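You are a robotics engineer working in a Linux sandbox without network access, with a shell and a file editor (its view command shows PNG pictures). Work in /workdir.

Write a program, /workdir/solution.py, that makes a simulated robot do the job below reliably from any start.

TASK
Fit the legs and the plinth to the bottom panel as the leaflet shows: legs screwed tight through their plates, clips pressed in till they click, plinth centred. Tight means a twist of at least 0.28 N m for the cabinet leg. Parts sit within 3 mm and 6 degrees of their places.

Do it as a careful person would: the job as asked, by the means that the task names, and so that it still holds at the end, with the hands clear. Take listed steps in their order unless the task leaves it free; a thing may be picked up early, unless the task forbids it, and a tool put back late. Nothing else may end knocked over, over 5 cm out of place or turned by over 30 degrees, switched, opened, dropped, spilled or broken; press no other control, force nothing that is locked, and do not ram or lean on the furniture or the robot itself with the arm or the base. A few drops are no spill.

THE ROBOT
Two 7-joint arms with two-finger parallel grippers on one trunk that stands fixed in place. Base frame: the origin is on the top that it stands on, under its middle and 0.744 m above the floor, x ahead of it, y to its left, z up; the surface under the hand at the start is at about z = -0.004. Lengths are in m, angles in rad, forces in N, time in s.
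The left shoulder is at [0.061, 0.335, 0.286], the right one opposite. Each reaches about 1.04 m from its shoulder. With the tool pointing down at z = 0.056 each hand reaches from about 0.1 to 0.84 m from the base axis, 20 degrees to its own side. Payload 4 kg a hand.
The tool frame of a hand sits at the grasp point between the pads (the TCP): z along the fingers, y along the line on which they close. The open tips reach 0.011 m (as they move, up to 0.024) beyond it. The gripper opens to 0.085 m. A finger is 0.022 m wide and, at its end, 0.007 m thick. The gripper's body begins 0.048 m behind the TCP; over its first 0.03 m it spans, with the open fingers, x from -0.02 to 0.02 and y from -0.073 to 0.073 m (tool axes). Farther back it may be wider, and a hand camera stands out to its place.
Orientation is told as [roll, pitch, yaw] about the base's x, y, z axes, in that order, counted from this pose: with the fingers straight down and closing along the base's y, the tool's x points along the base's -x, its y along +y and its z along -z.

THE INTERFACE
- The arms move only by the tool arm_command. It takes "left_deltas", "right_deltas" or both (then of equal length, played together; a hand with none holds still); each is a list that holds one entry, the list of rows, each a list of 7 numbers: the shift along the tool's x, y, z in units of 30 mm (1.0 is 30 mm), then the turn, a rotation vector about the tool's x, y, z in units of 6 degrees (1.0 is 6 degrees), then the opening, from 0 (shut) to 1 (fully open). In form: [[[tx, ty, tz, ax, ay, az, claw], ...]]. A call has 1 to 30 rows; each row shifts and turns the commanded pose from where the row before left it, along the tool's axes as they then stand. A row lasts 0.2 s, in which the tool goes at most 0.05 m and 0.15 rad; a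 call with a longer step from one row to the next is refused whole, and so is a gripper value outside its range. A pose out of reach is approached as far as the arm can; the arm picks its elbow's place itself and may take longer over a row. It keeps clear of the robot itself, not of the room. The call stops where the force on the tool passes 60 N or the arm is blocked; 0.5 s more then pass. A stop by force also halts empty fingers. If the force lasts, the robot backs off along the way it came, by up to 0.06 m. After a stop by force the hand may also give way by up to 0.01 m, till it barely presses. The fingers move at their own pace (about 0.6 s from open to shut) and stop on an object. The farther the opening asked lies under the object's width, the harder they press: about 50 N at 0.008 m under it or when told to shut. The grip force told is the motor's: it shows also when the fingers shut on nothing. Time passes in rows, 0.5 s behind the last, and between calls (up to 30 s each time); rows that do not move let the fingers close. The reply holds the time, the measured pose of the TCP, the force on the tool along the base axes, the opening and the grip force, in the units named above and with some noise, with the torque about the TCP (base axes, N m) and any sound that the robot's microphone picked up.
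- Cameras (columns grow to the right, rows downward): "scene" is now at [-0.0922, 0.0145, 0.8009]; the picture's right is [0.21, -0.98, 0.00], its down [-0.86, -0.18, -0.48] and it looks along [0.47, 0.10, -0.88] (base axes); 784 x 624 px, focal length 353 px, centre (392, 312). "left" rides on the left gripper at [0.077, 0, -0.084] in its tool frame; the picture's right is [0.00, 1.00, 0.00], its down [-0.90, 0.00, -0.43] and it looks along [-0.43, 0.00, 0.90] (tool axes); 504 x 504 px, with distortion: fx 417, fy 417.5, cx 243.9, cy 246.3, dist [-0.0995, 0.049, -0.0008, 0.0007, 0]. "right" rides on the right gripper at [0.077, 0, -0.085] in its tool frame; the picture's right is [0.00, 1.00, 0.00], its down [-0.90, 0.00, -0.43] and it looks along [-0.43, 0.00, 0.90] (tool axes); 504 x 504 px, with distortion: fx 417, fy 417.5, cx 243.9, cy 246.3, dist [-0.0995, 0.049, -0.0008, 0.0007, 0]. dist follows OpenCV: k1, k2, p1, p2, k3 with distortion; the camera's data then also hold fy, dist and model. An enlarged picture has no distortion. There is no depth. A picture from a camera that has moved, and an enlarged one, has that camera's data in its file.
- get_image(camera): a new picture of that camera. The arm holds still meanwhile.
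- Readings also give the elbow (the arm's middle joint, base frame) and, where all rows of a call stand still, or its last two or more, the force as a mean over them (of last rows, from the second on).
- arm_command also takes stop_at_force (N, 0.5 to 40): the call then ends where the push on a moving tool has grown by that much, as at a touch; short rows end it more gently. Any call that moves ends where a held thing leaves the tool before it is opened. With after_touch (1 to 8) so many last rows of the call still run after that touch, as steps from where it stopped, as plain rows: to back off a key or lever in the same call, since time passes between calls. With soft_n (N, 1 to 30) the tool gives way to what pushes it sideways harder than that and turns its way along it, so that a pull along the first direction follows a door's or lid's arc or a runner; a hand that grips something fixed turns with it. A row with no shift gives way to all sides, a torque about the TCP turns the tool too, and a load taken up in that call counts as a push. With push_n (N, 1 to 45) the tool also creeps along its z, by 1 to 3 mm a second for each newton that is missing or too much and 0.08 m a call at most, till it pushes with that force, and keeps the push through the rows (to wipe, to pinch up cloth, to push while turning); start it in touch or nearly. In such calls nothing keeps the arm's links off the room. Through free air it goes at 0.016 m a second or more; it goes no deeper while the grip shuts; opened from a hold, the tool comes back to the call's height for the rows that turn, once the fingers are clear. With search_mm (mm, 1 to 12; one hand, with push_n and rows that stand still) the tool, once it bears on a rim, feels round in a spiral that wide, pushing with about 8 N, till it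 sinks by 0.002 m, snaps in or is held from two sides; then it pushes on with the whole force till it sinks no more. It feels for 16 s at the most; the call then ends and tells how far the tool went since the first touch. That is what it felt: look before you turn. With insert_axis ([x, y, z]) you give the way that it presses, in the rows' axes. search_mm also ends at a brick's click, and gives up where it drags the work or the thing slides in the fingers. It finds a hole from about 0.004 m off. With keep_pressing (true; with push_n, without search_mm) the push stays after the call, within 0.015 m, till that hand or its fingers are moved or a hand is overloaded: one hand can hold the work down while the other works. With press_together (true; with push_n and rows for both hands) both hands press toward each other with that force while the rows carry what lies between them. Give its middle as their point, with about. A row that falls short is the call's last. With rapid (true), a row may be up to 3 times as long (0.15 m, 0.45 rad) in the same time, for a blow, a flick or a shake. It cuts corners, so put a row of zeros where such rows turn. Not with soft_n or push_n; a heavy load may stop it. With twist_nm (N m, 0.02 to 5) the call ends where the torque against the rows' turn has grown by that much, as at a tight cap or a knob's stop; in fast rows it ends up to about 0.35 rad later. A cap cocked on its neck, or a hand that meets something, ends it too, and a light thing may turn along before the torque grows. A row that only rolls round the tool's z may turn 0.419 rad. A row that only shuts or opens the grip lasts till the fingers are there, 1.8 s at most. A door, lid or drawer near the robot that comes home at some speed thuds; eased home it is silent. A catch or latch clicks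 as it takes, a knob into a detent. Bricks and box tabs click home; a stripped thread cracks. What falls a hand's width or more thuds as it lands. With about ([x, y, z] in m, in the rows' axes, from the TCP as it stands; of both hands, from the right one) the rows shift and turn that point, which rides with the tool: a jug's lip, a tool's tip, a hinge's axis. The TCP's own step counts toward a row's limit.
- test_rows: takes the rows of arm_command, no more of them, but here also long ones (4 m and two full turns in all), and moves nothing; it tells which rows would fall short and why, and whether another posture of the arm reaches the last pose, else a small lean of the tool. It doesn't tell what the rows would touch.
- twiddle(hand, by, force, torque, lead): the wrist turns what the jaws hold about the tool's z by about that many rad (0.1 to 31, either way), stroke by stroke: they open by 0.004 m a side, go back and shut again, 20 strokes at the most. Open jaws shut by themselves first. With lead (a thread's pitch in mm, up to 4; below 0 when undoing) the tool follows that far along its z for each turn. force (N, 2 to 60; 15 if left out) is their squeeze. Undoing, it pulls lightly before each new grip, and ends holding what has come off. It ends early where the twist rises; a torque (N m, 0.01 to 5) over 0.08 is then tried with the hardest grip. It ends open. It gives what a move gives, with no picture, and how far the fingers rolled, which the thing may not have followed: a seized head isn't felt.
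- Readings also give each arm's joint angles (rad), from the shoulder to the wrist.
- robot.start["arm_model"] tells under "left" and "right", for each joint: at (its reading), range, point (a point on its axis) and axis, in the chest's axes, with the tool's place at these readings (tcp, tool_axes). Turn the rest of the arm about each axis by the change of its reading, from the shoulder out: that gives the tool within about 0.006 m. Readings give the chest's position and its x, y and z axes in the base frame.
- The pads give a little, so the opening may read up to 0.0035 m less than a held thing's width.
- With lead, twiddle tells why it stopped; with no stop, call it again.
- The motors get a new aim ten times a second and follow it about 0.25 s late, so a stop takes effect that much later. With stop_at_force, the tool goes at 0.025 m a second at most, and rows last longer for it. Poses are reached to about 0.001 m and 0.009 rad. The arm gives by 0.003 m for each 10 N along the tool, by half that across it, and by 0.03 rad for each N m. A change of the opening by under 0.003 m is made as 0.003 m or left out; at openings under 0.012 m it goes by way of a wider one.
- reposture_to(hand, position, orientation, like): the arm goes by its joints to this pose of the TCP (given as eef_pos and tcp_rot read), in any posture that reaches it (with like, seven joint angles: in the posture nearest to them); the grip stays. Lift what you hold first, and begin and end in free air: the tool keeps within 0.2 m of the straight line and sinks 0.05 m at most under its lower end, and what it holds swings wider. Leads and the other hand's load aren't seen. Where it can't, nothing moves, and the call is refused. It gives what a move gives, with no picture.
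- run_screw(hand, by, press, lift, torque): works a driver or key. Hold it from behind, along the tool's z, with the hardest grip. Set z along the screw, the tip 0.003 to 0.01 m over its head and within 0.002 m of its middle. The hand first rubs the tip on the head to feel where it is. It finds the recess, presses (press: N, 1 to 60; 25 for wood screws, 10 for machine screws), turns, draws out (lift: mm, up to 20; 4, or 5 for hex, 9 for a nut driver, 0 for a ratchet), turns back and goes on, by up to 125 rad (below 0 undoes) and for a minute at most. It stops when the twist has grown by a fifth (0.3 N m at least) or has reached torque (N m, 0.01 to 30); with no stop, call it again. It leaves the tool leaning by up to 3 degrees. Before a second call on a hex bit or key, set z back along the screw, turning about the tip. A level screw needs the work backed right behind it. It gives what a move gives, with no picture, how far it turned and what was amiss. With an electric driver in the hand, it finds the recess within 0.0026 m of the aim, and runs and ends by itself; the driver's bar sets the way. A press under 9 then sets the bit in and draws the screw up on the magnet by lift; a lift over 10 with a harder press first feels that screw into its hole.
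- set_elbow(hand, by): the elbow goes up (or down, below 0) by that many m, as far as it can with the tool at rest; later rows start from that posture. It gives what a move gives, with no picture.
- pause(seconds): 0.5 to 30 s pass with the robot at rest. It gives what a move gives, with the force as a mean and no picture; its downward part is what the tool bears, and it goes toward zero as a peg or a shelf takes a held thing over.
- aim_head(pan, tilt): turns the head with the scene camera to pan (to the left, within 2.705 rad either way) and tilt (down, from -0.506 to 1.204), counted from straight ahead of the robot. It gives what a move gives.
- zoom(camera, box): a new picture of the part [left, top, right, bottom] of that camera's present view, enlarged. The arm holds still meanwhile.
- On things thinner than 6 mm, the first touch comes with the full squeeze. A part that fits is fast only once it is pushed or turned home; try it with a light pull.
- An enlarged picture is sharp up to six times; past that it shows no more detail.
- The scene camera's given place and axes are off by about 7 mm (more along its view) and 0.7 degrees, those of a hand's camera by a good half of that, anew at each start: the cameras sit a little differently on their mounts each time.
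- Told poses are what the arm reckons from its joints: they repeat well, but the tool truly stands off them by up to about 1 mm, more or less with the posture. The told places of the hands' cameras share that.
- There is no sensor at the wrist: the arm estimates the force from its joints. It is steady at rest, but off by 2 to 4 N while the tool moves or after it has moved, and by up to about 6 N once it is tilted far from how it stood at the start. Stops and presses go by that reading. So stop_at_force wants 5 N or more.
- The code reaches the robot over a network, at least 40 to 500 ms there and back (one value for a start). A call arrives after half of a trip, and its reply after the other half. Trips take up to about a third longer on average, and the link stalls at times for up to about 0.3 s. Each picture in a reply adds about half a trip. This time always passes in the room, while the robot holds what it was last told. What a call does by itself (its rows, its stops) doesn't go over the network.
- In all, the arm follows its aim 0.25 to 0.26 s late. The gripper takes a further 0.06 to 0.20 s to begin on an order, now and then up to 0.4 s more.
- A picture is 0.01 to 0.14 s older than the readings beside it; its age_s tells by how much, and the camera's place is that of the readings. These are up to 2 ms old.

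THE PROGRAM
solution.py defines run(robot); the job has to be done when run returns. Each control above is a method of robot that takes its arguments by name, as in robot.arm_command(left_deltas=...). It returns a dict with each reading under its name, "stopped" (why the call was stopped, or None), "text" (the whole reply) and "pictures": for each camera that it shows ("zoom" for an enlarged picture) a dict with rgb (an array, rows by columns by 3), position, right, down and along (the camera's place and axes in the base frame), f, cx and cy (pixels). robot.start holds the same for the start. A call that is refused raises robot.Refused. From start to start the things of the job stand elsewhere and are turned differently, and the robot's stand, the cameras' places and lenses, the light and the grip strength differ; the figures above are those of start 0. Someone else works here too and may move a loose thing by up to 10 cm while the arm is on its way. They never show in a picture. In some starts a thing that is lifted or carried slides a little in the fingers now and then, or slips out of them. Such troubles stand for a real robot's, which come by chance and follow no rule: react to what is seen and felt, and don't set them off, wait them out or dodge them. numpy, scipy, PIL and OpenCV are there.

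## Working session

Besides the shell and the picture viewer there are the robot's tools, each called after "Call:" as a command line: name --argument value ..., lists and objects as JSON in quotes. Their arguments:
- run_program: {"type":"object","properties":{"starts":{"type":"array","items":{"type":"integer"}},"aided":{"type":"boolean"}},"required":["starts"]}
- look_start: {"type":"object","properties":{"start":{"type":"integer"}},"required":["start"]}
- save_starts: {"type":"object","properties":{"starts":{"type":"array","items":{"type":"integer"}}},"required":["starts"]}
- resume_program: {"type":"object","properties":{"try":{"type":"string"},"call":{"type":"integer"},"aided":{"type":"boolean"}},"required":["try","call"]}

Start 0 reads:
clock: 0.0
left_eef_pos: [0.5215, 0.4071, 0.2429]
left_tcp_rot: [0.002, 0.0, 0.0]
left_force: [0.0, 0.0, 0.0]
left_wrist_torque: [0.0, 0.0, 0.0]
left_opening: 0.0852
left_grasp_force: 0.1
left_joint angles: [0.279, 0.48, 0.688, 1.536, -0.314, 1.237, -2.686]
left_elbow: [0.2521, 0.2821, 0.6571]
right_eef_pos: [0.3748, -0.0308, 0.3123]
right_tcp_rot: [0.0, 0.0, -0.002]
right_force: [0.0, 0.0, 0.0]
right_wrist_torque: [0.0, 0.0, 0.0]
right_opening: 0.0852
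right_grasp_force: 0.1
right_joint angles: [0.686, 0.311, -0.099, 1.47, 0.031, 1.363, 2.354]
right_elbow: [0.163, -0.2529, 0.6871]
chest position: [-0.0001, -0.0, 0.2859]
chest axes: [[1.0, -0.0004, 0.0], [0.0004, 1.0, 0.0], [0.0, 0.0, 1.0]]
head pan, tilt: [0.209, 1.066]
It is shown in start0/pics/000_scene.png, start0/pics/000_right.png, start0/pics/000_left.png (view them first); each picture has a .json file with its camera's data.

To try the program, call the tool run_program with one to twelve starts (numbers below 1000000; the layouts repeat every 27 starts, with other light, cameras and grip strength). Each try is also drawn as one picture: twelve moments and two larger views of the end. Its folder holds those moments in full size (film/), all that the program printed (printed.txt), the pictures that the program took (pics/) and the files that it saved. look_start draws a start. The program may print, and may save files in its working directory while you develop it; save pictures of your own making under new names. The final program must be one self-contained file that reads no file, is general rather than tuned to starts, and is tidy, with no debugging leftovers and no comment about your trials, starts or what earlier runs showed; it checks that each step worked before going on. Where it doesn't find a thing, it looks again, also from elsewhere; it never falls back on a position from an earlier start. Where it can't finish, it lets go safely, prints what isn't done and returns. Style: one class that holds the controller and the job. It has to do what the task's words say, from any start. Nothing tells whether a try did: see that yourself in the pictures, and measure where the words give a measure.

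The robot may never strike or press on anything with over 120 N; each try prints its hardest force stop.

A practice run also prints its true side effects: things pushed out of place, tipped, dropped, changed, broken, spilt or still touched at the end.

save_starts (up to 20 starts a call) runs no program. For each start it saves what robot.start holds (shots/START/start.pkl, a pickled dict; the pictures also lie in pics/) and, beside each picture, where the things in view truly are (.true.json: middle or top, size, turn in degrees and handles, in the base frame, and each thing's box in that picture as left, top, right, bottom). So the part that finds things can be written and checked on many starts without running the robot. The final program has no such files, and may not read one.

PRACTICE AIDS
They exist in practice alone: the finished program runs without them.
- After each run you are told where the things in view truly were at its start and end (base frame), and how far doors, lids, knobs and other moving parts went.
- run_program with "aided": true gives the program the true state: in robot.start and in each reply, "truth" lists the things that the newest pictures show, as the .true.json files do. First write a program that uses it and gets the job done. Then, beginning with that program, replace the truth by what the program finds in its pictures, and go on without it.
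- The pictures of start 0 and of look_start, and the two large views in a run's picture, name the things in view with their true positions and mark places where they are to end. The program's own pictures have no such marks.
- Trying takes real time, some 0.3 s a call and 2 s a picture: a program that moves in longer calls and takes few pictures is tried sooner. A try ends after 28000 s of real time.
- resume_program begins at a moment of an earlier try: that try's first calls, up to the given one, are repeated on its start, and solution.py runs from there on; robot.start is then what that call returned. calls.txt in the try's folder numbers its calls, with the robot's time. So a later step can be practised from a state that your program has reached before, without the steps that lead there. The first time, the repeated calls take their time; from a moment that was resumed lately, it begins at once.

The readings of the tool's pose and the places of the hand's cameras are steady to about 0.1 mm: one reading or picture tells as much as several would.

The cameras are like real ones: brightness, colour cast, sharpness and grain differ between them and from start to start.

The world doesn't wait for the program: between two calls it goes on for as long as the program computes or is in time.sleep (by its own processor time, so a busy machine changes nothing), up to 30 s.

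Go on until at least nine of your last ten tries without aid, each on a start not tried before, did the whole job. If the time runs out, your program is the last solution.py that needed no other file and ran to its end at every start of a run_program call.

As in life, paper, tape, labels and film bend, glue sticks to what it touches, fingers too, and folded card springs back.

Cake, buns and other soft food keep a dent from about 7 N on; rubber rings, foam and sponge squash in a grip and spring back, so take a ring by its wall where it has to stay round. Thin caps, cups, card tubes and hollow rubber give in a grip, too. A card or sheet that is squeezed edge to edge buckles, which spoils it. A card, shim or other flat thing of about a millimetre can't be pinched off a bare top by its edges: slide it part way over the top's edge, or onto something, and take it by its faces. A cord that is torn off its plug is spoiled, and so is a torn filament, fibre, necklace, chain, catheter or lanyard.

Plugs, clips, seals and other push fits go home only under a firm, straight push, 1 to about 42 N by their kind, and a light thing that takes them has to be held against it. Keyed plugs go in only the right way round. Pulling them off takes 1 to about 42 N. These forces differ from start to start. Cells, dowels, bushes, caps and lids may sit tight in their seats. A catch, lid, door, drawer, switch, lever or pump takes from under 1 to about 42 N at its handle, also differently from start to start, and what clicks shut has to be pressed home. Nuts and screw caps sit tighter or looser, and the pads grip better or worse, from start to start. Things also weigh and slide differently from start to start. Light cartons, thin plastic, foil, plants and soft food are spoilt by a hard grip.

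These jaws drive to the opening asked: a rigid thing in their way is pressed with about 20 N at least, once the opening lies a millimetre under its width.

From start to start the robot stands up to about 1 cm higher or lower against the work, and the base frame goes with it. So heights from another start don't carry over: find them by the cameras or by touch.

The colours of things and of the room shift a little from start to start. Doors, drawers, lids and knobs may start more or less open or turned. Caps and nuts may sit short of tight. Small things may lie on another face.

```bash
cd /workdir && ls -laR . | head -50 && cat start0/pics/*.json && nproc && free -g && python3 -c "import cv2, scipy, numpy; print(cv2.__version__, scipy.__version__, numpy.__version__)"
```

```text
.:
total 16
drwxr-xr-x  4 agent agent 4096 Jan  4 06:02 .
drwxr-xr-x 22 root  root  4096 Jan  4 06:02 ..
drwxr-xr-x  2 agent agent 4096 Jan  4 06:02 pics
drwxr-xr-x  3 agent agent 4096 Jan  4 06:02 start0

./pics:
total 8
drwxr-xr-x 2 agent agent 4096 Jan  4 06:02 .
drwxr-xr-x 4 agent agent 4096 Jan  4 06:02 ..

./start0:
total 12
drwxr-xr-x 3 agent agent 4096 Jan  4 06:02 .
drwxr-xr-x 4 agent agent 4096 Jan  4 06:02 ..
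drwxr-xr-x 2 agent agent 4096 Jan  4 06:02 pics

./start0/pics:
total 1344
drwxr-xr-x 2 agent agent   4096 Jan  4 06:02 .
drwxr-xr-x 3 agent agent   4096 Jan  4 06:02 ..
-rw-r--r-- 1 agent agent    271 Jan  1  1970 000_left.json
-rw-r--r-- 1 agent agent 276728 Jan  1  1970 000_left.png
-rw-r--r-- 1 agent agent    276 Jan  1  1970 000_right.json
-rw-r--r-- 1 agent agent 311339 Jan  1  1970 000_right.png
-rw-r--r-- 1 agent agent    198 Jan  1  1970 000_scene.json
-rw-r--r-- 1 agent agent 759043 Jan  1  1970 000_scene.png
{"position": [0.445, 0.4064, 0.3261], "right": [0.0005, 1.0, 0.0015], "down": [0.9021, -0.0011, 0.4315], "along": [0.4315, 0.001, -0.9021], "f": 417.0, "cx": 243.9, "cy": 246.3, "fy": 417.5, "dist": [-0.0995, 0.049, -0.0008, 0.0007, 0], "model": "radial", "age_s": 0.037}{"position": [0.2988, -0.0312, 0.3965], "right": [0.0015, 1.0, -0.0007], "down": [0.9025, -0.0011, 0.4307], "along": [0.4307, -0.0013, -0.9026], "f": 417.0, "cx": 243.9, "cy": 246.3, "fy": 417.5, "dist": [-0.0995, 0.049, -0.0008, 0.0007, 0], "model": "radial", "age_s": 0.044}{"position": [-0.0922, 0.0145, 0.8009], "right": [0.2083, -0.9781, 0.0], "down": [-0.8563, -0.1823, -0.4831], "along": [0.4725, 0.1006, -0.8755], "f": 353.0, "cx": 392.0, "cy": 312.0, "age_s": 0.04}2
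               total        used        free      shared  buff/cache   available
Mem:               3           0           3           0           0           3
Swap:              0           0           0
4.12.0 1.16.1 2.3.5
```

View /workdir/start0/pics/000_scene.png

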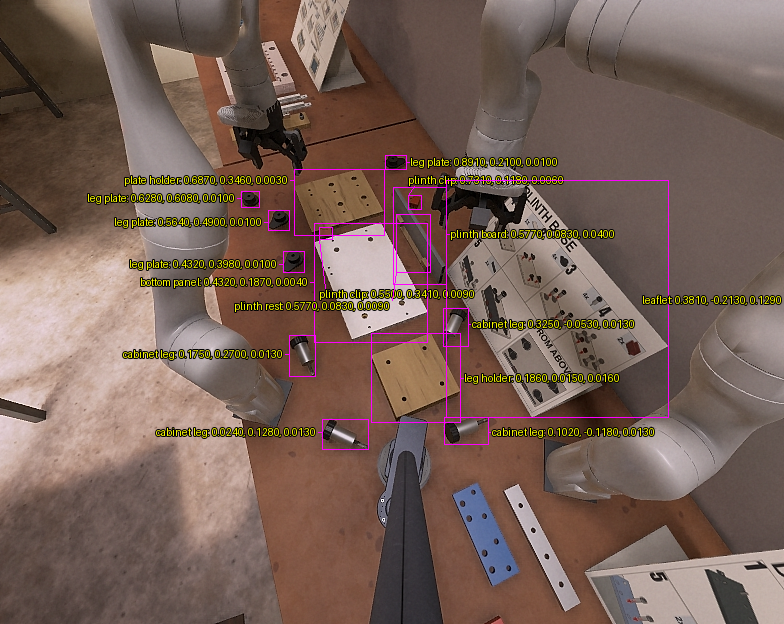

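View /workdir/start0/pics/000_right.png

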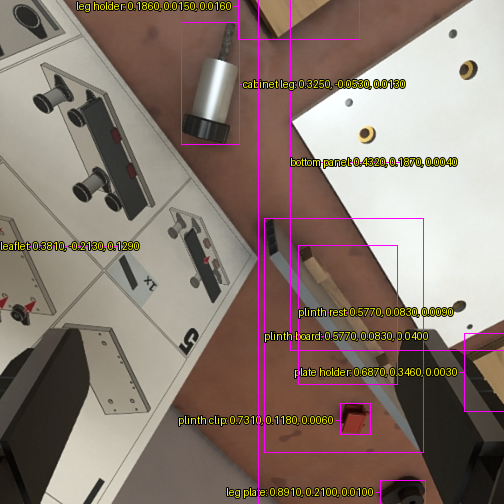

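View /workdir/start0/pics/000_left.png

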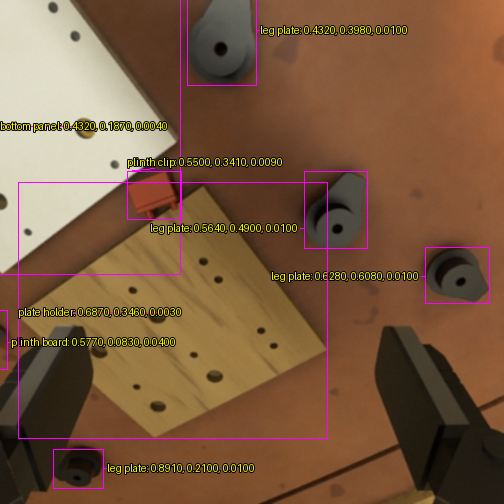

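Call:
save_starts --starts '[0,1,2,3,4,5,6,7,8,9,10,11,12,13,14,15,16,17,18,19]'

```text
shots/0: start.pkl, pics/000_scene.true.json, pics/000_right.true.json, pics/000_left.true.json
shots/1: start.pkl, pics/000_scene.true.json, pics/000_right.true.json, pics/000_left.true.json
shots/2: start.pkl, pics/000_scene.true.json, pics/000_right.true.json, pics/000_left.true.json
shots/3: start.pkl, pics/000_scene.true.json, pics/000_right.true.json, pics/000_left.true.json
shots/4: start.pkl, pics/000_scene.true.json, pics/000_right.true.json, pics/000_left.true.json
shots/5: start.pkl, pics/000_scene.true.json, pics/000_right.true.json, pics/000_left.true.json
shots/6: start.pkl, pics/000_scene.true.json, pics/000_right.true.json, pics/000_left.true.json
shots/7: start.pkl, pics/000_scene.true.json, pics/000_right.true.json, pics/000_left.true.json
shots/8: start.pkl, pics/000_scene.true.json, pics/000_right.true.json, pics/000_left.true.json
shots/9: start.pkl, pics/000_scene.true.json, pics/000_right.true.json, pics/000_left.true.json
shots/10: start.pkl, pics/000_scene.true.json, pics/000_right.true.json, pics/000_left.true.json
shots/11: start.pkl, pics/000_scene.true.json, pics/000_right.true.json, pics/000_left.true.json
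shots/12: start.pkl, pics/000_scene.true.json, pics/000_right.true.json, pics/000_left.true.json
shots/13: start.pkl, pics/000_scene.true.json, pics/000_right.true.json, pics/000_left.true.json
shots/14: start.pkl, pics/000_scene.true.json, pics/000_right.true.json, pics/000_left.true.json
shots/15: start.pkl, pics/000_scene.true.json, pics/000_right.true.json, pics/000_left.true.json
shots/16: start.pkl, pics/000_scene.true.json, pics/000_right.true.json, pics/000_left.true.json
shots/17: start.pkl, pics/000_scene.true.json, pics/000_right.true.json, pics/000_left.true.json
shots/18: start.pkl, pics/000_scene.true.json, pics/000_right.true.json, pics/000_left.true.json
shots/19: start.pkl, pics/000_scene.true.json, pics/000_right.true.json, pics/000_left.true.json
```

Call:
save_starts --starts '[20,21,22,23,24,25,26]'

```text
shots/20: start.pkl, pics/000_scene.true.json, pics/000_right.true.json, pics/000_left.true.json
shots/21: start.pkl, pics/000_scene.true.json, pics/000_right.true.json, pics/000_left.true.json
shots/22: start.pkl, pics/000_scene.true.json, pics/000_right.true.json, pics/000_left.true.json
shots/23: start.pkl, 
shots/24: start.pkl, pics/000_scene.true.json, pics/000_right.true.json, pics/000_left.true.json
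shots/25: start.pkl, pics/000_scene.true.json, pics/000_right.true.json, pics/000_left.true.json
shots/26: start.pkl, pics/000_scene.true.json, pics/000_right.true.json, pics/000_left.true.json
```

```bash
cd /workdir && ls -R shots/0 shots/23 && cat shots/0/pics/000_scene.true.json && python3 -c "
import pickle
d=pickle.load(open('shots/0/start.pkl','rb'))
for k,v in d.items():
    if k=='pictures':
        for c,p in v.items(): print(c,{a:(b if a!='rgb' else b.shape) for a,b in p.items()})
    else: print(k, repr(v))
"
```

```text
shots/0:
pics
start.pkl

shots/0/pics:
000_left.json
000_left.png
000_left.true.json
000_right.json
000_right.png
000_right.true.json
000_scene.json
000_scene.png
000_scene.true.json

shots/23:
pics
start.pkl

shots/23/pics:
000_left.json
000_left.png
000_right.json
000_right.png
000_scene.json
000_scene.png
{"time_s": 0.0, "things": [{"name": "bottom panel", "centre": [0.432, 0.187, 0.004], "size": [0.32, 0.2, 0.016], "yaw": -145.0, "tilt": 0, "foot_top_z": [-0.004, 0.012], "box": [314, 223, 427, 342]}, {"name": "leg plate", "centre": [0.628, 0.608, 0.01], "size": [0.067, 0.048, 0.028], "yaw": 54.0, "tilt": 0, "foot_top_z": [-0.004, 0.024], "box": [241, 191, 259, 207]}, {"name": "leg plate", "centre": [0.432, 0.398, 0.01], "size": [0.067, 0.048, 0.028], "yaw": 165.0, "tilt": 0, "foot_top_z": [-0.004, 0.024], "box": [283, 251, 304, 272]}, {"name": "leg plate", "centre": [0.891, 0.21, 0.01], "size": [0.067, 0.048, 0.028], "yaw": -58.0, "tilt": 0, "foot_top_z": [-0.004, 0.024], "box": [385, 155, 406, 169]}, {"name": "leg plate", "centre": [0.564, 0.49, 0.01], "size": [0.067, 0.048, 0.028], "yaw": 159.0, "tilt": 0, "foot_top_z": [-0.004, 0.024], "box": [268, 210, 289, 230]}, {"name": "plinth board", "centre": [0.577, 0.083, 0.04], "size": [0.3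, 0.01, 0.076], "yaw": -144.0, "tilt": 0, "foot_top_z": [0.002, 0.078], "box": [393, 187, 446, 284]}, {"name": "cabinet leg", "centre": [0.325, -0.053, 0.013], "size": [0.042, 0.042, 0.096], "yaw": 92.0, "tilt": 83, "foot_top_z": [-0.02, 0.046], "box": [443, 308, 468, 346]}, {"name": "cabinet leg", "centre": [0.102, -0.118, 0.013], "size": [0.042, 0.042, 0.096], "yaw": 20.0, "tilt": 83, "foot_top_z": [-0.021, 0.047], "box": [444, 417, 488, 444]}, {"name": "cabinet leg", "centre": [0.024, 0.128, 0.013], "size": [0.042, 0.042, 0.096], "yaw": -125.0, "tilt": 83, "foot_top_z": [-0.015, 0.041], "box": [322, 419, 368, 449]}, {"name": "cabinet leg", "centre": [0.175, 0.27, 0.013], "size": [0.042, 0.042, 0.096], "yaw": 136.0, "tilt": 83, "foot_top_z": [-0.022, 0.048], "box": [289, 335, 315, 376]}, {"name": "plinth clip", "centre": [0.731, 0.118, 0.006], "size": [0.034, 0.019, 0.031], "yaw": -7.0, "tilt": 90, "foot_top_z": [-0.004, 0.015], "box": [408, 195, 421, 209]}, {"name": "plinth clip", "centre": [0.55, 0.341, 0.009], "size": [0.034, 0.019, 0.031], "yaw": -69.0, "tilt": 107, "foot_top_z": [-0.004, 0.023], "box": [319, 227, 332, 239]}, {"name": "leaflet", "centre": [0.381, -0.213, 0.129], "size": [0.42, 0.193, 0.265], "yaw": -145.0, "tilt": 0, "foot_top_z": [-0.004, 0.261], "box": [446, 180, 668, 417]}, {"name": "plate holder", "centre": [0.687, 0.346, 0.003], "size": [0.2, 0.22, 0.014], "yaw": -145.0, "tilt": 0, "foot_top_z": [-0.004, 0.01], "box": [294, 169, 384, 235]}, {"name": "leg holder", "centre": [0.186, 0.015, 0.016], "size": [0.15, 0.15, 0.04], "yaw": -145.0, "tilt": 0, "foot_top_z": [-0.004, 0.036], "box": [371, 333, 460, 422]}, {"name": "plinth rest", "centre": [0.577, 0.083, 0.009], "size": [0.2, 0.036, 0.026], "yaw": -144.0, "tilt": 0, "foot_top_z": [-0.004, 0.022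], "box": [396, 214, 430, 272]}]}stopped None
text 'clock: 0.0\nleft_eef_pos: [0.5215, 0.4071, 0.2429]\nleft_tcp_rot: [0.002, 0.0, 0.0]\nleft_force: [0.0, 0.0, 0.0]\nleft_wrist_torque: [0.0, 0.0, 0.0]\nleft_opening: 0.0852\nleft_grasp_force: 0.1\nleft_joint angles: [0.279, 0.48, 0.688, 1.536, -0.314, 1.237, -2.686]\nleft_elbow: [0.2521, 0.2821, 0.6571]\nright_eef_pos: [0.3748, -0.0308, 0.3123]\nright_tcp_rot: [0.0, 0.0, -0.002]\nright_force: [0.0, 0.0, 0.0]\nright_wrist_torque: [0.0, 0.0, 0.0]\nright_opening: 0.0852\nright_grasp_force: 0.1\nright_joint angles: [0.686, 0.311, -0.099, 1.47, 0.031, 1.363, 2.354]\nright_elbow: [0.163, -0.2529, 0.6871]\nchest position: [-0.0001, -0.0, 0.2859]\nchest axes: [[1.0, -0.0004, 0.0], [0.0004, 1.0, 0.0], [0.0, 0.0, 1.0]]\nhead pan, tilt: [0.209, 1.066]'
clock 0.0
left_eef_pos [0.5215, 0.4071, 0.2429]
left_tcp_rot [0.002, 0.0, 0.0]
left_force [0.0, 0.0, 0.0]
left_wrist_torque [0.0, 0.0, 0.0]
left_opening 0.0852
left_grasp_force 0.1
left_joint angles [0.279, 0.48, 0.688, 1.536, -0.314, 1.237, -2.686]
left_elbow [0.2521, 0.2821, 0.6571]
right_eef_pos [0.3748, -0.0308, 0.3123]
right_tcp_rot [0.0, 0.0, -0.002]
right_force [0.0, 0.0, 0.0]
right_wrist_torque [0.0, 0.0, 0.0]
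right_opening 0.0852
right_grasp_force 0.1
right_joint angles [0.686, 0.311, -0.099, 1.47, 0.031, 1.363, 2.354]
right_elbow [0.163, -0.2529, 0.6871]
chest position [-0.0001, -0.0, 0.2859]
chest axes [[1.0, -0.0004, 0.0], [0.0004, 1.0, 0.0], [0.0, 0.0, 1.0]]
head pan, tilt [0.209, 1.066]
scene {'position': array([-0.0922,  0.0145,  0.8009]), 'right': array([ 0.2083, -0.9781,  0.    ]), 'down': array([-0.8563, -0.1823, -0.4831]), 'along': array([ 0.4725,  0.1006, -0.8755]), 'f': 353.0, 'cx': 392.0, 'cy': 312.0, 'age_s': 0.04, 'rgb': (624, 784, 3)}
right {'position': array([ 0.2988, -0.0312,  0.3965]), 'right': array([ 1.5e-03,  1.0e+00, -7.0e-04]), 'down': array([ 0.9025, -0.0011,  0.4307]), 'along': array([ 0.4307, -0.0013, -0.9026]), 'f': 417.0, 'cx': 243.9, 'cy': 246.3, 'fy': 417.5, 'dist': array([-0.0995,  0.049 , -0.0008,  0.0007,  0.    ]), 'model': 'radial', 'age_s': 0.044, 'rgb': (504, 504, 3)}
left {'position': array([0.445 , 0.4064, 0.3261]), 'right': array([5.0e-04, 1.0e+00, 1.5e-03]), 'down': array([ 0.9021, -0.0011,  0.4315]), 'along': array([ 0.4315,  0.001 , -0.9021]), 'f': 417.0, 'cx': 243.9, 'cy': 246.3, 'fy': 417.5, 'dist': array([-0.0995,  0.049 , -0.0008,  0.0007,  0.    ]), 'model': 'radial', 'age_s': 0.037, 'rgb': (504, 504, 3)}
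arm_model {'left': {'at': [0.27925, 0.48031, 0.68714, 1.53659, -0.31381, 1.23657, -2.68641], 'range': [[-3.05433, 3.05433], [-2.19911, 2.19911], [-3.05433, 3.05433], [0.03491, 2.53073], [-3.05433, 3.05433], [-2.04204, 2.04204], [-3.05433, 3.05433]], 'point': [[0.06, 0.33, -0.1283], [0.0615, 0.3352, 0.0], [0.1567, 0.3145, 0.1866], [0.2522, 0.282, 0.3713], [0.4312, 0.363, 0.3013], [0.5211, 0.407, 0.2667], [0.5213, 0.4071, 0.0993]], 'axis': [[0.0, 0.0, -1.0], [0.2756, 0.9613, 0.0], [0.4442, -0.1273, 0.8868], [-0.3277, 0.8982, 0.2931], [0.8485, 0.4162, -0.3267], [-0.4399, 0.898, 0.0015], [0.0006, 0.002, -1.0]], 'slides': [False, False, False, False, False, False, False], 'tcp': [0.5214, 0.4074, -0.0428], 'tool_axes': [[-1.0, -0.0004, -0.0006], [-0.0004, 1.0, 0.002], [0.0006, 0.002, -1.0]]}, 'right': {'at': [0.68522, 0.31084, -0.09983, 1.46992, 0.03107, 1.36275, 2.35427], 'range': [[-3.05433, 3.05433], [-2.19911, 2.19911], [-3.05433, 3.05433], [0.03491, 2.53073], [-3.05433, 3.05433], [-2.04204, 2.04204], [-3.05433, 3.05433]], 'point': [[0.06, -0.33, -0.1283], [0.0634, -0.3342, 0.0], [0.1173, -0.2984, 0.2003], [0.1626, -0.2531, 0.4008], [0.3021, -0.1042, 0.3579], [0.3752, -0.0307, 0.3359], [0.375, -0.0306, 0.1685]], 'axis': [[0.0, 0.0, 1.0], [-0.6328, 0.7743, 0.0], [-0.2369, -0.1936, -0.9521], [-0.7032, 0.7104, 0.0305], [-0.6909, -0.6927, 0.207], [-0.7081, 0.7062, 0.0], [0.0004, 0.0003, 1.0]], 'slides': [False, False, False, False, False, False, False], 'tcp': [0.375, -0.0307, 0.0264], 'tool_axes': [[-1.0, 0.0006, 0.0004], [0.0006, 1.0, -0.0003], [-0.0004, -0.0003, -1.0]]}}
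```

```bash
cd /workdir && mkdir -p tmp && cat > tools_montage.py <<'E'
import cv2, numpy as np, pickle, sys
ims=[]
for s in range(27):
    d=pickle.load(open(f'shots/{s}/start.pkl','rb'))
    im=cv2.cvtColor(d['pictures']['scene']['rgb'],cv2.COLOR_RGB2BGR).copy()
    cv2.putText(im,str(s),(10,40),0,1.2,(0,255,255),2)
    ims.append(im)
while len(ims)%4: ims.append(np.zeros_like(ims[0]))
for k in range(0,len(ims),4):
    cv2.imwrite(f'tmp/m{k//4}.png',np.vstack([np.hstack(ims[k:k+2]),np.hstack(ims[k+2:k+4])]))
E
python3 tools_montage.py; python3 - <<'E'
import json,os,pickle
for s in range(27):
    d=pickle.load(open(f'/workdir/shots/{s}/start.pkl','rb'))
    print('==',s,d['left_eef_pos'],d['right_eef_pos'],d['head pan, tilt'],d['chest position'],d['pictures']['scene']['position'],d['pictures']['scene']['f'])
    f=f'/workdir/shots/{s}/pics/000_scene.true.json'
    if not os.path.exists(f): continue
    t=json.load(open(f))['things']
    by={}
    for x in t: by.setdefault(x['name'],[]).append(x)
    for n in ['bottom panel','plinth board','leaflet','leg plate','cabinet leg','plinth clip']:
        print('  ',n, ' '.join('(%.2f,%.2f,%.3f y%d t%d)'%(*x['centre'],x['yaw'],x['tilt']) for x in by.get(n,[])))
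    print('   other',[n for n in by if n not in ['bottom panel','plinth board','leaflet','leg plate','cabinet leg','plinth clip']])
E
```

```text
== 0 [0.5215, 0.4071, 0.2429] [0.3748, -0.0308, 0.3123] [0.209, 1.066] [-0.0001, -0.0, 0.2859] [-0.0922  0.0145  0.8009] 353.0
   bottom panel (0.43,0.19,0.004 y-145 t0)
   plinth board (0.58,0.08,0.040 y-144 t0)
   leaflet (0.38,-0.21,0.129 y-145 t0)
   leg plate (0.63,0.61,0.010 y54 t0) (0.43,0.40,0.010 y165 t0) (0.89,0.21,0.010 y-58 t0) (0.56,0.49,0.010 y159 t0)
   cabinet leg (0.33,-0.05,0.013 y92 t83) (0.10,-0.12,0.013 y20 t83) (0.02,0.13,0.013 y-125 t83) (0.17,0.27,0.013 y136 t83)
   plinth clip (0.73,0.12,0.006 y-7 t90) (0.55,0.34,0.009 y-69 t107)
   other ['plate holder', 'leg holder', 'plinth rest']
== 1 [0.4545, 0.4851, 0.3088] [0.3758, 0.0186, 0.287] [0.367, 1.028] [-0.0001, 0.0001, 0.2858] [-0.0927  0.0259  0.8037] 366.7
   bottom panel (0.35,0.29,0.002 y-104 t0)
   plinth board (0.51,0.29,0.038 y-104 t0)
   leaflet (0.60,0.03,0.126 y-104 t0)
   leg plate (0.22,0.70,0.008 y117 t0) (0.65,0.39,0.008 y178 t0) (0.53,0.68,0.008 y133 t26) (0.64,0.50,0.008 y7 t0)
   cabinet leg (0.07,0.08,0.010 y-142 t83) (0.38,-0.12,0.010 y-5 t83) (0.35,-0.21,0.010 y-94 t83) (0.14,-0.06,0.010 y2 t83)
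   plinth clip (0.30,0.57,0.003 y-102 t90)
   other ['leg holder', 'plate holder', 'plinth rest']
== 2 [0.3722, -0.057, 0.2781] [0.4225, -0.636, 0.2969] [-0.223, 1.091] [-0.0, 0.0, 0.2855] [-0.0942 -0.0149  0.7992] 367.1
   bottom panel (0.26,-0.17,0.008 y71 t0)
   plinth board (0.49,-0.12,0.044 y-75 t0)
   leaflet 
   leg plate (0.21,0.29,0.014 y20 t0) (0.40,0.14,0.020 y-81 t0) (0.14,0.06,0.014 y176 t0) (0.56,-0.03,0.014 y-1 t0)
   cabinet leg (0.52,-0.33,0.016 y29 t83) (0.19,-0.45,0.016 y-4 t83) (0.29,-0.55,0.016 y134 t83) (0.50,-0.53,0.016 y-30 t83)
   plinth clip (0.51,0.27,0.009 y-69 t90) (0.50,0.10,0.009 y-32 t90)
   other ['plinth rest', 'bush plate', 'leg holder', 'jig fence']
== 3 [0.4398, 0.1336, 0.3229] [0.4596, -0.2912, 0.277] [0.099, 1.201] [-0.0001, 0.0001, 0.2858] [-0.1015  0.0058  0.7924] 314.6
   bottom panel (0.32,0.00,0.002 y-88 t0)
   plinth board (0.46,0.05,0.038 y-87 t0)
   leaflet (0.61,-0.26,0.126 y-88 t0)
   leg plate (0.56,0.27,0.008 y96 t0) (0.55,0.05,0.008 y-51 t0) (0.47,0.47,0.008 y80 t0)
   cabinet leg (0.16,-0.29,0.011 y171 t83) (0.31,-0.47,0.011 y-89 t83) (0.42,-0.26,0.011 y-36 t83) (0.48,-0.39,0.011 y7 t83)
   plinth clip (0.16,0.22,0.003 y-121 t90) (0.07,0.07,0.003 y100 t90)
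   other ['leg holder', 'plinth rest', 'plate holder']
== 4 [0.169, 0.6626, 0.3269] [0.3725, 0.0509, 0.3064] [0.492, 1.091] [0.0001, 0.0001, 0.2859] [-0.1005  0.032   0.7993] 389.8
   bottom panel (0.32,0.31,0.008 y-90 t0)
   plinth board (0.48,0.33,0.044 y-96 t0)
   leaflet (0.63,0.02,0.132 y-93 t0)
   leg plate (0.65,0.38,0.014 y-8 t0) (0.63,0.61,0.014 y-137 t0) (0.16,0.58,0.014 y159 t0) (0.28,0.76,0.014 y176 t0)
   cabinet leg (0.39,0.12,0.022 y-9 t67) (0.46,0.04,0.017 y-99 t83) (0.11,0.16,0.016 y131 t83) (0.16,0.06,0.017 y-32 t83)
   plinth clip (0.17,0.46,0.009 y85 t90) (0.37,0.73,0.009 y172 t90)
   other ['leg holder', 'plate holder', 'plinth rest']
== 5 [0.4879, 0.5218, 0.2854] [0.3761, 0.0055, 0.2472] [0.267, 1.112] [0.0, -0.0001, 0.2858] [-0.0965  0.0174  0.7978] 319.8
   bottom panel (0.23,0.32,-0.001 y-105 t0)
   plinth board (0.40,0.24,0.035 y-101 t0)
   leaflet (0.55,-0.04,0.123 y-104 t0)
   leg plate (0.60,0.68,0.005 y-42 t0) (0.55,0.25,0.005 y-116 t0) (0.57,0.37,0.005 y27 t0) (0.62,0.52,0.005 y-54 t0)
   cabinet leg (0.31,-0.19,0.007 y-16 t83) (0.04,0.11,0.007 y162 t83) (0.40,0.01,0.007 y-105 t83) (0.17,-0.14,0.007 y121 t83)
   plinth clip (0.46,0.70,0.000 y58 t90)
   other ['leg holder', 'plate holder', 'plinth rest']
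== 6 [0.1685, 0.6627, 0.3062] [0.3748, 0.0285, 0.3263] [0.592, 1.126] [-0.0, 0.0002, 0.2858] [-0.1062  0.0362  0.797 ] 333.1
   bottom panel (0.30,0.33,0.003 y-101 t0)
   plinth board (0.49,0.37,0.039 y-96 t0)
   leaflet (0.61,0.04,0.128 y-93 t0)
   leg plate (0.53,0.71,0.009 y122 t0) (0.18,0.74,0.009 y96 t0) (0.17,0.62,0.009 y-12 t0) (0.31,0.75,0.012 y65 t8)
   cabinet leg (0.46,0.04,0.012 y-33 t83) (0.28,-0.11,0.012 y-140 t83) (0.46,-0.05,0.012 y-67 t83) (0.15,0.10,0.012 y180 t83)
   plinth clip (0.21,0.58,0.005 y75 t90) (0.61,0.47,0.005 y-46 t90)
   other ['leg holder', 'plate holder']
== 7 [0.4267, 0.6474, 0.3236] [0.3754, 0.0261, 0.2834] [0.363, 1.077] [-0.0001, 0.0002, 0.2858] [-0.0959  0.0243  0.8002] 340.5
   bottom panel (0.37,0.22,-0.001 y81 t0)
   plinth board (0.54,0.21,0.035 y-98 t0)
   leaflet (0.63,-0.11,0.124 y-97 t0)
   leg plate (0.22,0.51,0.005 y-85 t0) (0.70,0.36,0.005 y-93 t0) (0.42,0.55,0.011 y-97 t0) (0.21,0.19,0.005 y105 t0)
   cabinet leg (0.46,-0.03,0.008 y124 t83) (0.44,-0.13,0.008 y90 t83) (0.11,-0.11,0.008 y133 t83) (0.13,0.04,0.008 y-5 t83)
   plinth clip (0.67,0.52,0.001 y-100 t90) (0.35,0.70,0.001 y-24 t90)
   other ['leg holder', 'plate holder', 'plinth rest']
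== 8 [0.375, 0.031, 0.2775] [0.4778, -0.409, 0.2514] [-0.312, 1.122] [-0.0, -0.0002, 0.2858] [-0.0981 -0.0201  0.7972] 323.3
   bottom panel (0.34,-0.17,0.007 y-77 t0)
   plinth board (0.47,-0.08,0.043 y-79 t0)
   leaflet (0.67,-0.35,0.132 y-79 t0)
   leg plate (0.53,0.23,0.013 y30 t0) (0.07,0.11,0.013 y128 t0) (0.27,0.20,0.019 y-79 t0) (0.25,0.32,0.013 y73 t0)
   cabinet leg (0.52,-0.13,0.016 y176 t83) (0.53,-0.44,0.016 y-172 t83) (0.31,-0.45,0.016 y-135 t83)
   plinth clip (0.07,-0.11,0.009 y-57 t90) (0.45,0.17,0.009 y-179 t90)
   other ['leg holder', 'plinth rest', 'plate holder', 'bush plate']
== 9 [0.5434, -0.0051, 0.3292] [0.3948, -0.5215, 0.3002] [-0.253, 1.161] [-0.0002, 0.0001, 0.2857] [-0.0999 -0.0156  0.7947] 327.2
   bottom panel (0.30,-0.10,0.007 y90 t0)
   plinth board (0.45,-0.05,0.043 y-89 t0)
   leaflet (0.60,-0.35,0.131 y-87 t0)
   leg plate (0.46,0.15,0.013 y176 t0) (0.41,0.34,0.013 y-176 t0) (0.06,0.19,0.013 y49 t0) (0.56,0.17,0.013 y55 t0)
   cabinet leg (0.26,-0.53,0.016 y-127 t83) (0.20,-0.37,0.054 y115 t4) (0.44,-0.43,0.016 y58 t83) (0.41,-0.35,0.016 y172 t83)
   plinth clip (0.14,0.06,0.008 y-172 t90) (0.11,-0.11,0.008 y-103 t90)
   other ['leg holder', 'plinth rest', 'bush plate']
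== 10 [0.4293, 0.3335, 0.3262] [0.4438, -0.1201, 0.3389] [0.11, 1.094] [0.0001, -0.0001, 0.2856] [-0.0931  0.0074  0.7991] 325.9
   bottom panel (0.30,0.02,-0.001 y-76 t0)
   plinth board (0.43,0.13,0.035 y-76 t0)
   leaflet (0.64,-0.18,0.124 y-79 t0)
   leg plate (0.49,0.36,0.005 y131 t0) (0.09,0.22,0.005 y-53 t0)
   cabinet leg (0.20,-0.11,0.012 y50 t89) (0.39,-0.42,0.008 y-5 t83) (0.20,-0.27,0.008 y-96 t83) (0.44,-0.16,0.008 y-129 t83)
   plinth clip (0.39,0.48,0.001 y100 t90) (0.08,0.05,0.001 y91 t90)
   other ['leg holder', 'plate holder', 'plinth rest']
== 11 [0.5234, 0.2547, 0.2537] [0.4886, -0.2387, 0.2533] [0.278, 0.976] [-0.0002, 0.0001, 0.2858] [-0.0872  0.0208  0.8076] 295.0
   bottom panel (0.33,0.06,0.005 y-98 t0)
   plinth board (0.47,-0.01,0.041 y-103 t0)
   leaflet (0.58,-0.24,0.130 y-98 t0)
   leg plate (0.63,0.31,0.011 y-140 t0) (0.23,0.29,0.014 y180 t7) (0.39,0.41,0.017 y-98 t0) (0.37,0.55,0.011 y162 t0)
   cabinet leg (0.38,-0.21,0.014 y-160 t83) (0.14,-0.21,0.014 y143 t83) (0.27,-0.12,0.019 y-151 t67) (0.42,-0.30,0.014 y103 t83)
   plinth clip (0.24,0.44,0.007 y-103 t90) (0.16,0.06,0.007 y177 t90)
   other ['plate holder', 'leg holder', 'plinth rest']
== 12 [0.5423, -0.0311, 0.3167] [0.5141, -0.4498, 0.2763] [-0.23, 1.127] [-0.0, 0.0001, 0.2859] [-0.097  -0.0148  0.7969] 393.1
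   bottom panel (0.31,-0.10,-0.001 y-91 t0)
   plinth board (0.46,-0.05,0.035 y-88 t0)
   leaflet (0.60,-0.38,0.124 y-90 t0)
   leg plate (0.22,0.36,0.005 y15 t0) (0.12,0.04,0.005 y48 t0) (0.32,0.31,0.007 y-74 t8) (0.54,0.10,0.005 y74 t0)
   cabinet leg (0.44,-0.29,0.008 y-10 t83) (0.23,-0.57,0.008 y-91 t83) (0.34,-0.56,0.008 y166 t83) (0.21,-0.48,0.008 y107 t83)
   plinth clip (0.09,0.20,0.000 y18 t90) (0.24,0.14,0.013 y-88 t0)
   other ['plinth rest', 'leg holder', 'plate holder']
== 13 [0.4702, 0.5739, 0.254] [0.3759, -0.0073, 0.2966] [0.232, 1.114] [0.0001, -0.0001, 0.2856] [-0.096   0.0151  0.7977] 403.9
   bottom panel (0.33,0.10,0.004 y-101 t0)
   plinth board (0.48,0.10,0.040 y-105 t0)
   leaflet 
   leg plate (0.26,0.53,0.010 y-111 t0) (0.65,0.40,0.010 y104 t0) (0.21,0.42,0.010 y-94 t0) (0.56,0.36,0.010 y80 t0)
   cabinet leg (0.11,-0.07,0.012 y-33 t83) (0.40,-0.22,0.012 y-16 t83) (0.33,-0.11,0.012 y-121 t83) (0.04,-0.18,0.012 y-116 t83)
   plinth clip (0.18,0.22,0.005 y-128 t90) (0.57,0.18,0.005 y49 t90)
   other ['plate holder', 'plinth rest', 'leg holder', 'hinge holder']
== 14 [0.4263, 0.4601, 0.3063] [0.3752, 0.0341, 0.2953] [0.414, 0.995] [-0.0001, -0.0001, 0.2857] [-0.0919  0.0298  0.8061] 376.2
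   bottom panel (0.35,0.35,0.000 y-47 t0)
   plinth board (0.55,0.19,0.036 y-135 t0)
   leaflet (0.44,-0.13,0.125 y-136 t0)
   leg plate (0.74,0.62,0.006 y25 t0) (0.58,0.69,0.006 y43 t0) (0.68,0.51,0.012 y-135 t0) (0.64,0.12,0.006 y170 t0)
   cabinet leg (0.37,0.09,0.009 y-27 t83) (0.13,0.19,0.009 y-69 t83) (0.21,0.27,0.009 y0 t83) (0.35,0.03,0.009 y-1 t83)
   plinth clip (0.83,0.52,0.002 y11 t90) (0.59,0.32,0.002 y-45 t90)
   other ['leg holder', 'plate holder', 'plinth rest']
== 15 [0.4843, 0.2468, 0.3053] [0.5053, -0.2004, 0.2613] [0.162, 1.162] [0.0001, -0.0001, 0.2855] [-0.0989  0.01    0.7947] 344.9
   bottom panel (0.27,0.09,0.002 y-86 t0)
   plinth board (0.42,0.14,0.038 y-85 t0)
   leaflet (0.59,-0.15,0.127 y-85 t0)
   leg plate (0.53,0.44,0.008 y17 t0) (0.41,0.41,0.008 y-137 t0) (0.55,0.24,0.008 y89 t0) (0.09,0.06,0.008 y-173 t0)
   cabinet leg (0.32,-0.36,0.011 y-18 t83) (0.05,-0.15,0.011 y-149 t83) (0.40,-0.07,0.015 y173 t89) (0.37,-0.10,0.011 y77 t83)
   plinth clip 
   other ['leg holder', 'plinth rest', 'plate holder']
== 16 [0.3748, -0.0376, 0.2368] [0.4489, -0.5732, 0.2795] [-0.274, 1.096] [0.0001, -0.0002, 0.2858] [-0.0953 -0.0183  0.799 ] 392.0
   bottom panel (0.29,-0.11,0.007 y-107 t0)
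   plinth board (0.45,-0.23,0.043 y-111 t0)
   leaflet (0.55,-0.44,0.131 y-101 t0)
   leg plate (0.51,0.19,0.013 y-91 t25) (0.25,0.15,0.013 y-118 t25) (0.39,0.36,0.013 y-168 t0) (0.38,0.14,0.019 y-101 t0)
   cabinet leg (0.32,-0.61,0.016 y-5 t83) (0.03,-0.50,0.016 y-152 t83) (0.34,-0.45,0.016 y-175 t83) (0.29,-0.32,0.016 y122 t83)
   plinth clip (0.19,0.21,0.008 y-6 t90) (0.26,0.30,0.008 y33 t90)
   other ['plinth rest', 'plate holder', 'leg holder']
== 17 [0.4582, 0.0383, 0.2538] [0.4477, -0.3088, 0.2895] [0.056, 1.08] [0.0001, 0.0, 0.2858] [-0.0918  0.0037  0.8   ] 364.5
   bottom panel (0.29,0.00,0.000 y9 t0)
   plinth board (0.49,0.13,0.036 y-87 t0)
   leaflet (0.67,-0.19,0.125 y-81 t0)
   leg plate (0.27,0.50,0.006 y-176 t0) (0.38,0.31,0.012 y-81 t0) (0.14,0.21,0.006 y97 t0) (0.31,0.30,0.012 y-81 t0)
   cabinet leg (0.50,-0.26,0.009 y-142 t83) (0.49,-0.16,0.009 y28 t83) (0.21,-0.25,0.009 y164 t83) (0.28,-0.43,0.009 y172 t83)
   plinth clip (0.53,0.32,0.002 y45 t90)
   other ['plinth rest', 'leg holder', 'bush plate', 'plate holder']
== 18 [0.5408, 0.0508, 0.3279] [0.5429, -0.4323, 0.2721] [-0.265, 1.201] [-0.0, -0.0001, 0.2858] [-0.1032 -0.0154  0.7924] 330.5
   bottom panel (0.30,-0.15,0.001 y87 t0)
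   plinth board (0.47,-0.07,0.037 y-93 t0)
   leaflet (0.59,-0.39,0.126 y-92 t0)
   leg plate (0.55,0.12,0.007 y-23 t0) (0.20,0.12,0.009 y73 t24) (0.44,0.31,0.008 y132 t25) (0.15,0.24,0.007 y-166 t0)
   cabinet leg (0.46,-0.28,0.017 y173 t94) (0.43,-0.38,0.010 y-139 t83) (0.34,-0.56,0.010 y-83 t83) (0.03,-0.20,0.010 y176 t83)
   plinth clip (0.41,0.06,0.003 y176 t90) (0.35,0.37,0.003 y-108 t90)
   other ['leg holder', 'plinth rest', 'plate holder']
== 19 [0.5126, 0.3606, 0.2931] [0.4422, -0.1273, 0.3029] [0.11, 1.091] [-0.0, -0.0, 0.2858] [-0.0929  0.0074  0.7993] 294.8
   bottom panel (0.34,0.09,0.005 y-101 t0)
   plinth board (0.54,0.11,0.041 y-112 t0)
   leaflet (0.54,-0.30,0.129 y-101 t0)
   leg plate (0.67,0.39,0.011 y71 t0) (0.48,0.33,0.017 y-101 t0) (0.20,0.42,0.011 y-144 t0) (0.35,0.58,0.011 y-166 t0)
   cabinet leg (0.39,-0.17,0.014 y157 t83) (0.24,-0.36,0.014 y-36 t83) (0.10,-0.18,0.014 y160 t83) (0.35,-0.12,0.014 y46 t83)
   plinth clip (0.40,0.26,0.015 y55 t90) (0.19,0.05,0.006 y-143 t90)
   other ['leg holder', 'plate holder', 'plinth rest']
== 20 [0.3909, 0.5295, 0.3138] [0.3739, 0.0436, 0.295] [0.745, 0.902] [0.0001, 0.0002, 0.2858] [-0.1009  0.0547  0.8133] 317.5
   bottom panel (0.24,0.57,-0.002 y39 t0)
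   plinth board (0.50,0.62,0.034 y-91 t0)
   leaflet 
   leg plate (0.27,1.06,0.004 y17 t0) (0.59,0.84,0.004 y65 t0) (0.18,0.81,0.004 y-13 t0)
   cabinet leg (0.40,0.08,0.007 y-129 t83) (0.47,0.37,0.007 y-100 t83) (0.46,0.28,0.007 y140 t83) (0.17,0.24,0.007 y-138 t83)
   plinth clip (0.13,0.94,0.000 y123 t90) (0.37,1.01,0.000 y137 t90)
   other ['bush plate', 'jig fence', 'plinth rest', 'leg holder', 'side stop']
== 21 [0.4688, 0.539, 0.3261] [0.3763, 0.0006, 0.3022] [0.618, 1.044] [-0.0, 0.0, 0.2856] [-0.1021  0.0412  0.8026] 367.7
   bottom panel (0.36,0.56,0.004 y-96 t0)
   plinth board (0.51,0.58,0.040 y-96 t0)
   leaflet 
   leg plate (0.23,0.89,0.010 y2 t0) (0.59,0.55,0.010 y-70 t0) (0.15,0.74,0.010 y-111 t0) (0.31,0.98,0.010 y8 t25)
   cabinet leg (0.22,0.28,0.012 y130 t83) (0.47,0.23,0.012 y-8 t83) (0.49,0.35,0.012 y55 t83) (0.16,0.13,0.012 y167 t83)
   plinth clip (0.42,1.04,0.005 y-129 t90)
   other ['bush plate', 'jig fence', 'plinth rest', 'leg holder', 'side stop']
== 22 [0.4616, 0.5168, 0.307] [0.376, 0.0182, 0.3173] [0.593, 0.932] [-0.0, -0.0, 0.2857] [-0.0949  0.0439  0.8109] 364.2
   bottom panel (0.40,0.40,0.007 y-103 t0)
   plinth board (0.56,0.39,0.043 y-106 t0)
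   leaflet (0.63,0.06,0.131 y-103 t0)
   leg plate (0.69,0.72,0.013 y-45 t0) (0.31,0.80,0.013 y81 t0)
   cabinet leg (0.47,0.13,0.016 y-110 t83) (0.46,0.02,0.016 y-37 t83) (0.17,0.17,0.047 y-20 t180) (0.22,0.38,0.016 y-120 t83)
   plinth clip (0.27,0.56,0.008 y39 t90) (0.72,0.46,0.008 y70 t90)
   other ['leg holder', 'plinth rest', 'plate holder', 'bush plate', 'jig fence']
== 23 [0.3786, 0.5449, 0.31] [0.3742, 0.0391, 0.2679] [0.482, 1.101] [0.0, 0.0001, 0.286] [-0.1008  0.0309  0.7986] 332.0
== 24 [0.4762, 0.5825, 0.2375] [0.3736, 0.0461, 0.3028] [0.641, 1.159] [-0.0001, -0.0001, 0.286] [-0.1101  0.0371  0.7949] 334.1
   bottom panel (0.28,0.30,0.000 y-84 t0)
   plinth board (0.45,0.30,0.036 y-91 t0)
   leaflet (0.60,0.03,0.124 y-89 t0)
   leg plate (0.51,0.68,0.006 y125 t0) (0.54,0.36,0.006 y28 t0) (0.07,0.60,0.006 y150 t0) (0.52,0.50,0.006 y-64 t0)
   cabinet leg (0.06,0.18,0.009 y128 t83) (0.32,-0.15,0.009 y97 t83) (0.45,0.06,0.009 y-4 t83) (0.09,0.06,0.009 y-171 t83)
   plinth clip (0.49,0.57,0.001 y-91 t90)
   other ['plate holder', 'leg holder', 'plinth rest']
== 25 [0.4316, 0.6169, 0.257] [0.3744, 0.0372, 0.2753] [0.333, 1.082] [0.0001, 0.0, 0.2858] [-0.0956  0.0223  0.7999] 382.1
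   bottom panel (0.37,0.17,0.005 y-100 t0)
   plinth board (0.52,0.08,0.041 y-99 t0)
   leaflet (0.61,-0.16,0.129 y-99 t0)
   leg plate (0.57,0.49,0.013 y-23 t8) (0.20,0.40,0.011 y56 t0) (0.61,0.57,0.011 y175 t0) (0.35,0.63,0.011 y-119 t0)
   cabinet leg (0.21,0.20,0.014 y-120 t83) (0.38,-0.20,0.014 y-105 t83) (0.15,0.05,0.014 y-169 t83) (0.14,-0.19,0.014 y26 t83)
   plinth clip (0.60,0.34,0.006 y135 t90) (0.25,0.52,0.006 y-86 t90)
   other ['plate holder', 'plinth rest', 'leg holder']
== 26 [0.4174, 0.3486, 0.3344] [0.3731, -0.0445, 0.3031] [0.232, 1.162] [-0.0001, 0.0001, 0.2859] [-0.0998  0.0143  0.7947] 292.9
   bottom panel (0.29,0.15,0.006 y97 t0)
   plinth board (0.43,0.20,0.042 y-81 t0)
   leaflet (0.63,-0.08,0.131 y-81 t0)
   leg plate (0.55,0.28,0.012 y-142 t0) (0.04,0.56,0.012 y-19 t0) (0.48,0.49,0.012 y75 t0) (0.51,0.37,0.012 y-14 t0)
   cabinet leg (0.12,-0.18,0.015 y35 t83) (0.39,-0.29,0.015 y-133 t83) (0.49,-0.12,0.015 y-3 t83) (0.30,-0.30,0.015 y-80 t83)
   plinth clip (0.41,0.40,0.008 y-71 t90)
   other ['leg holder', 'plinth rest', 'plate holder']
```

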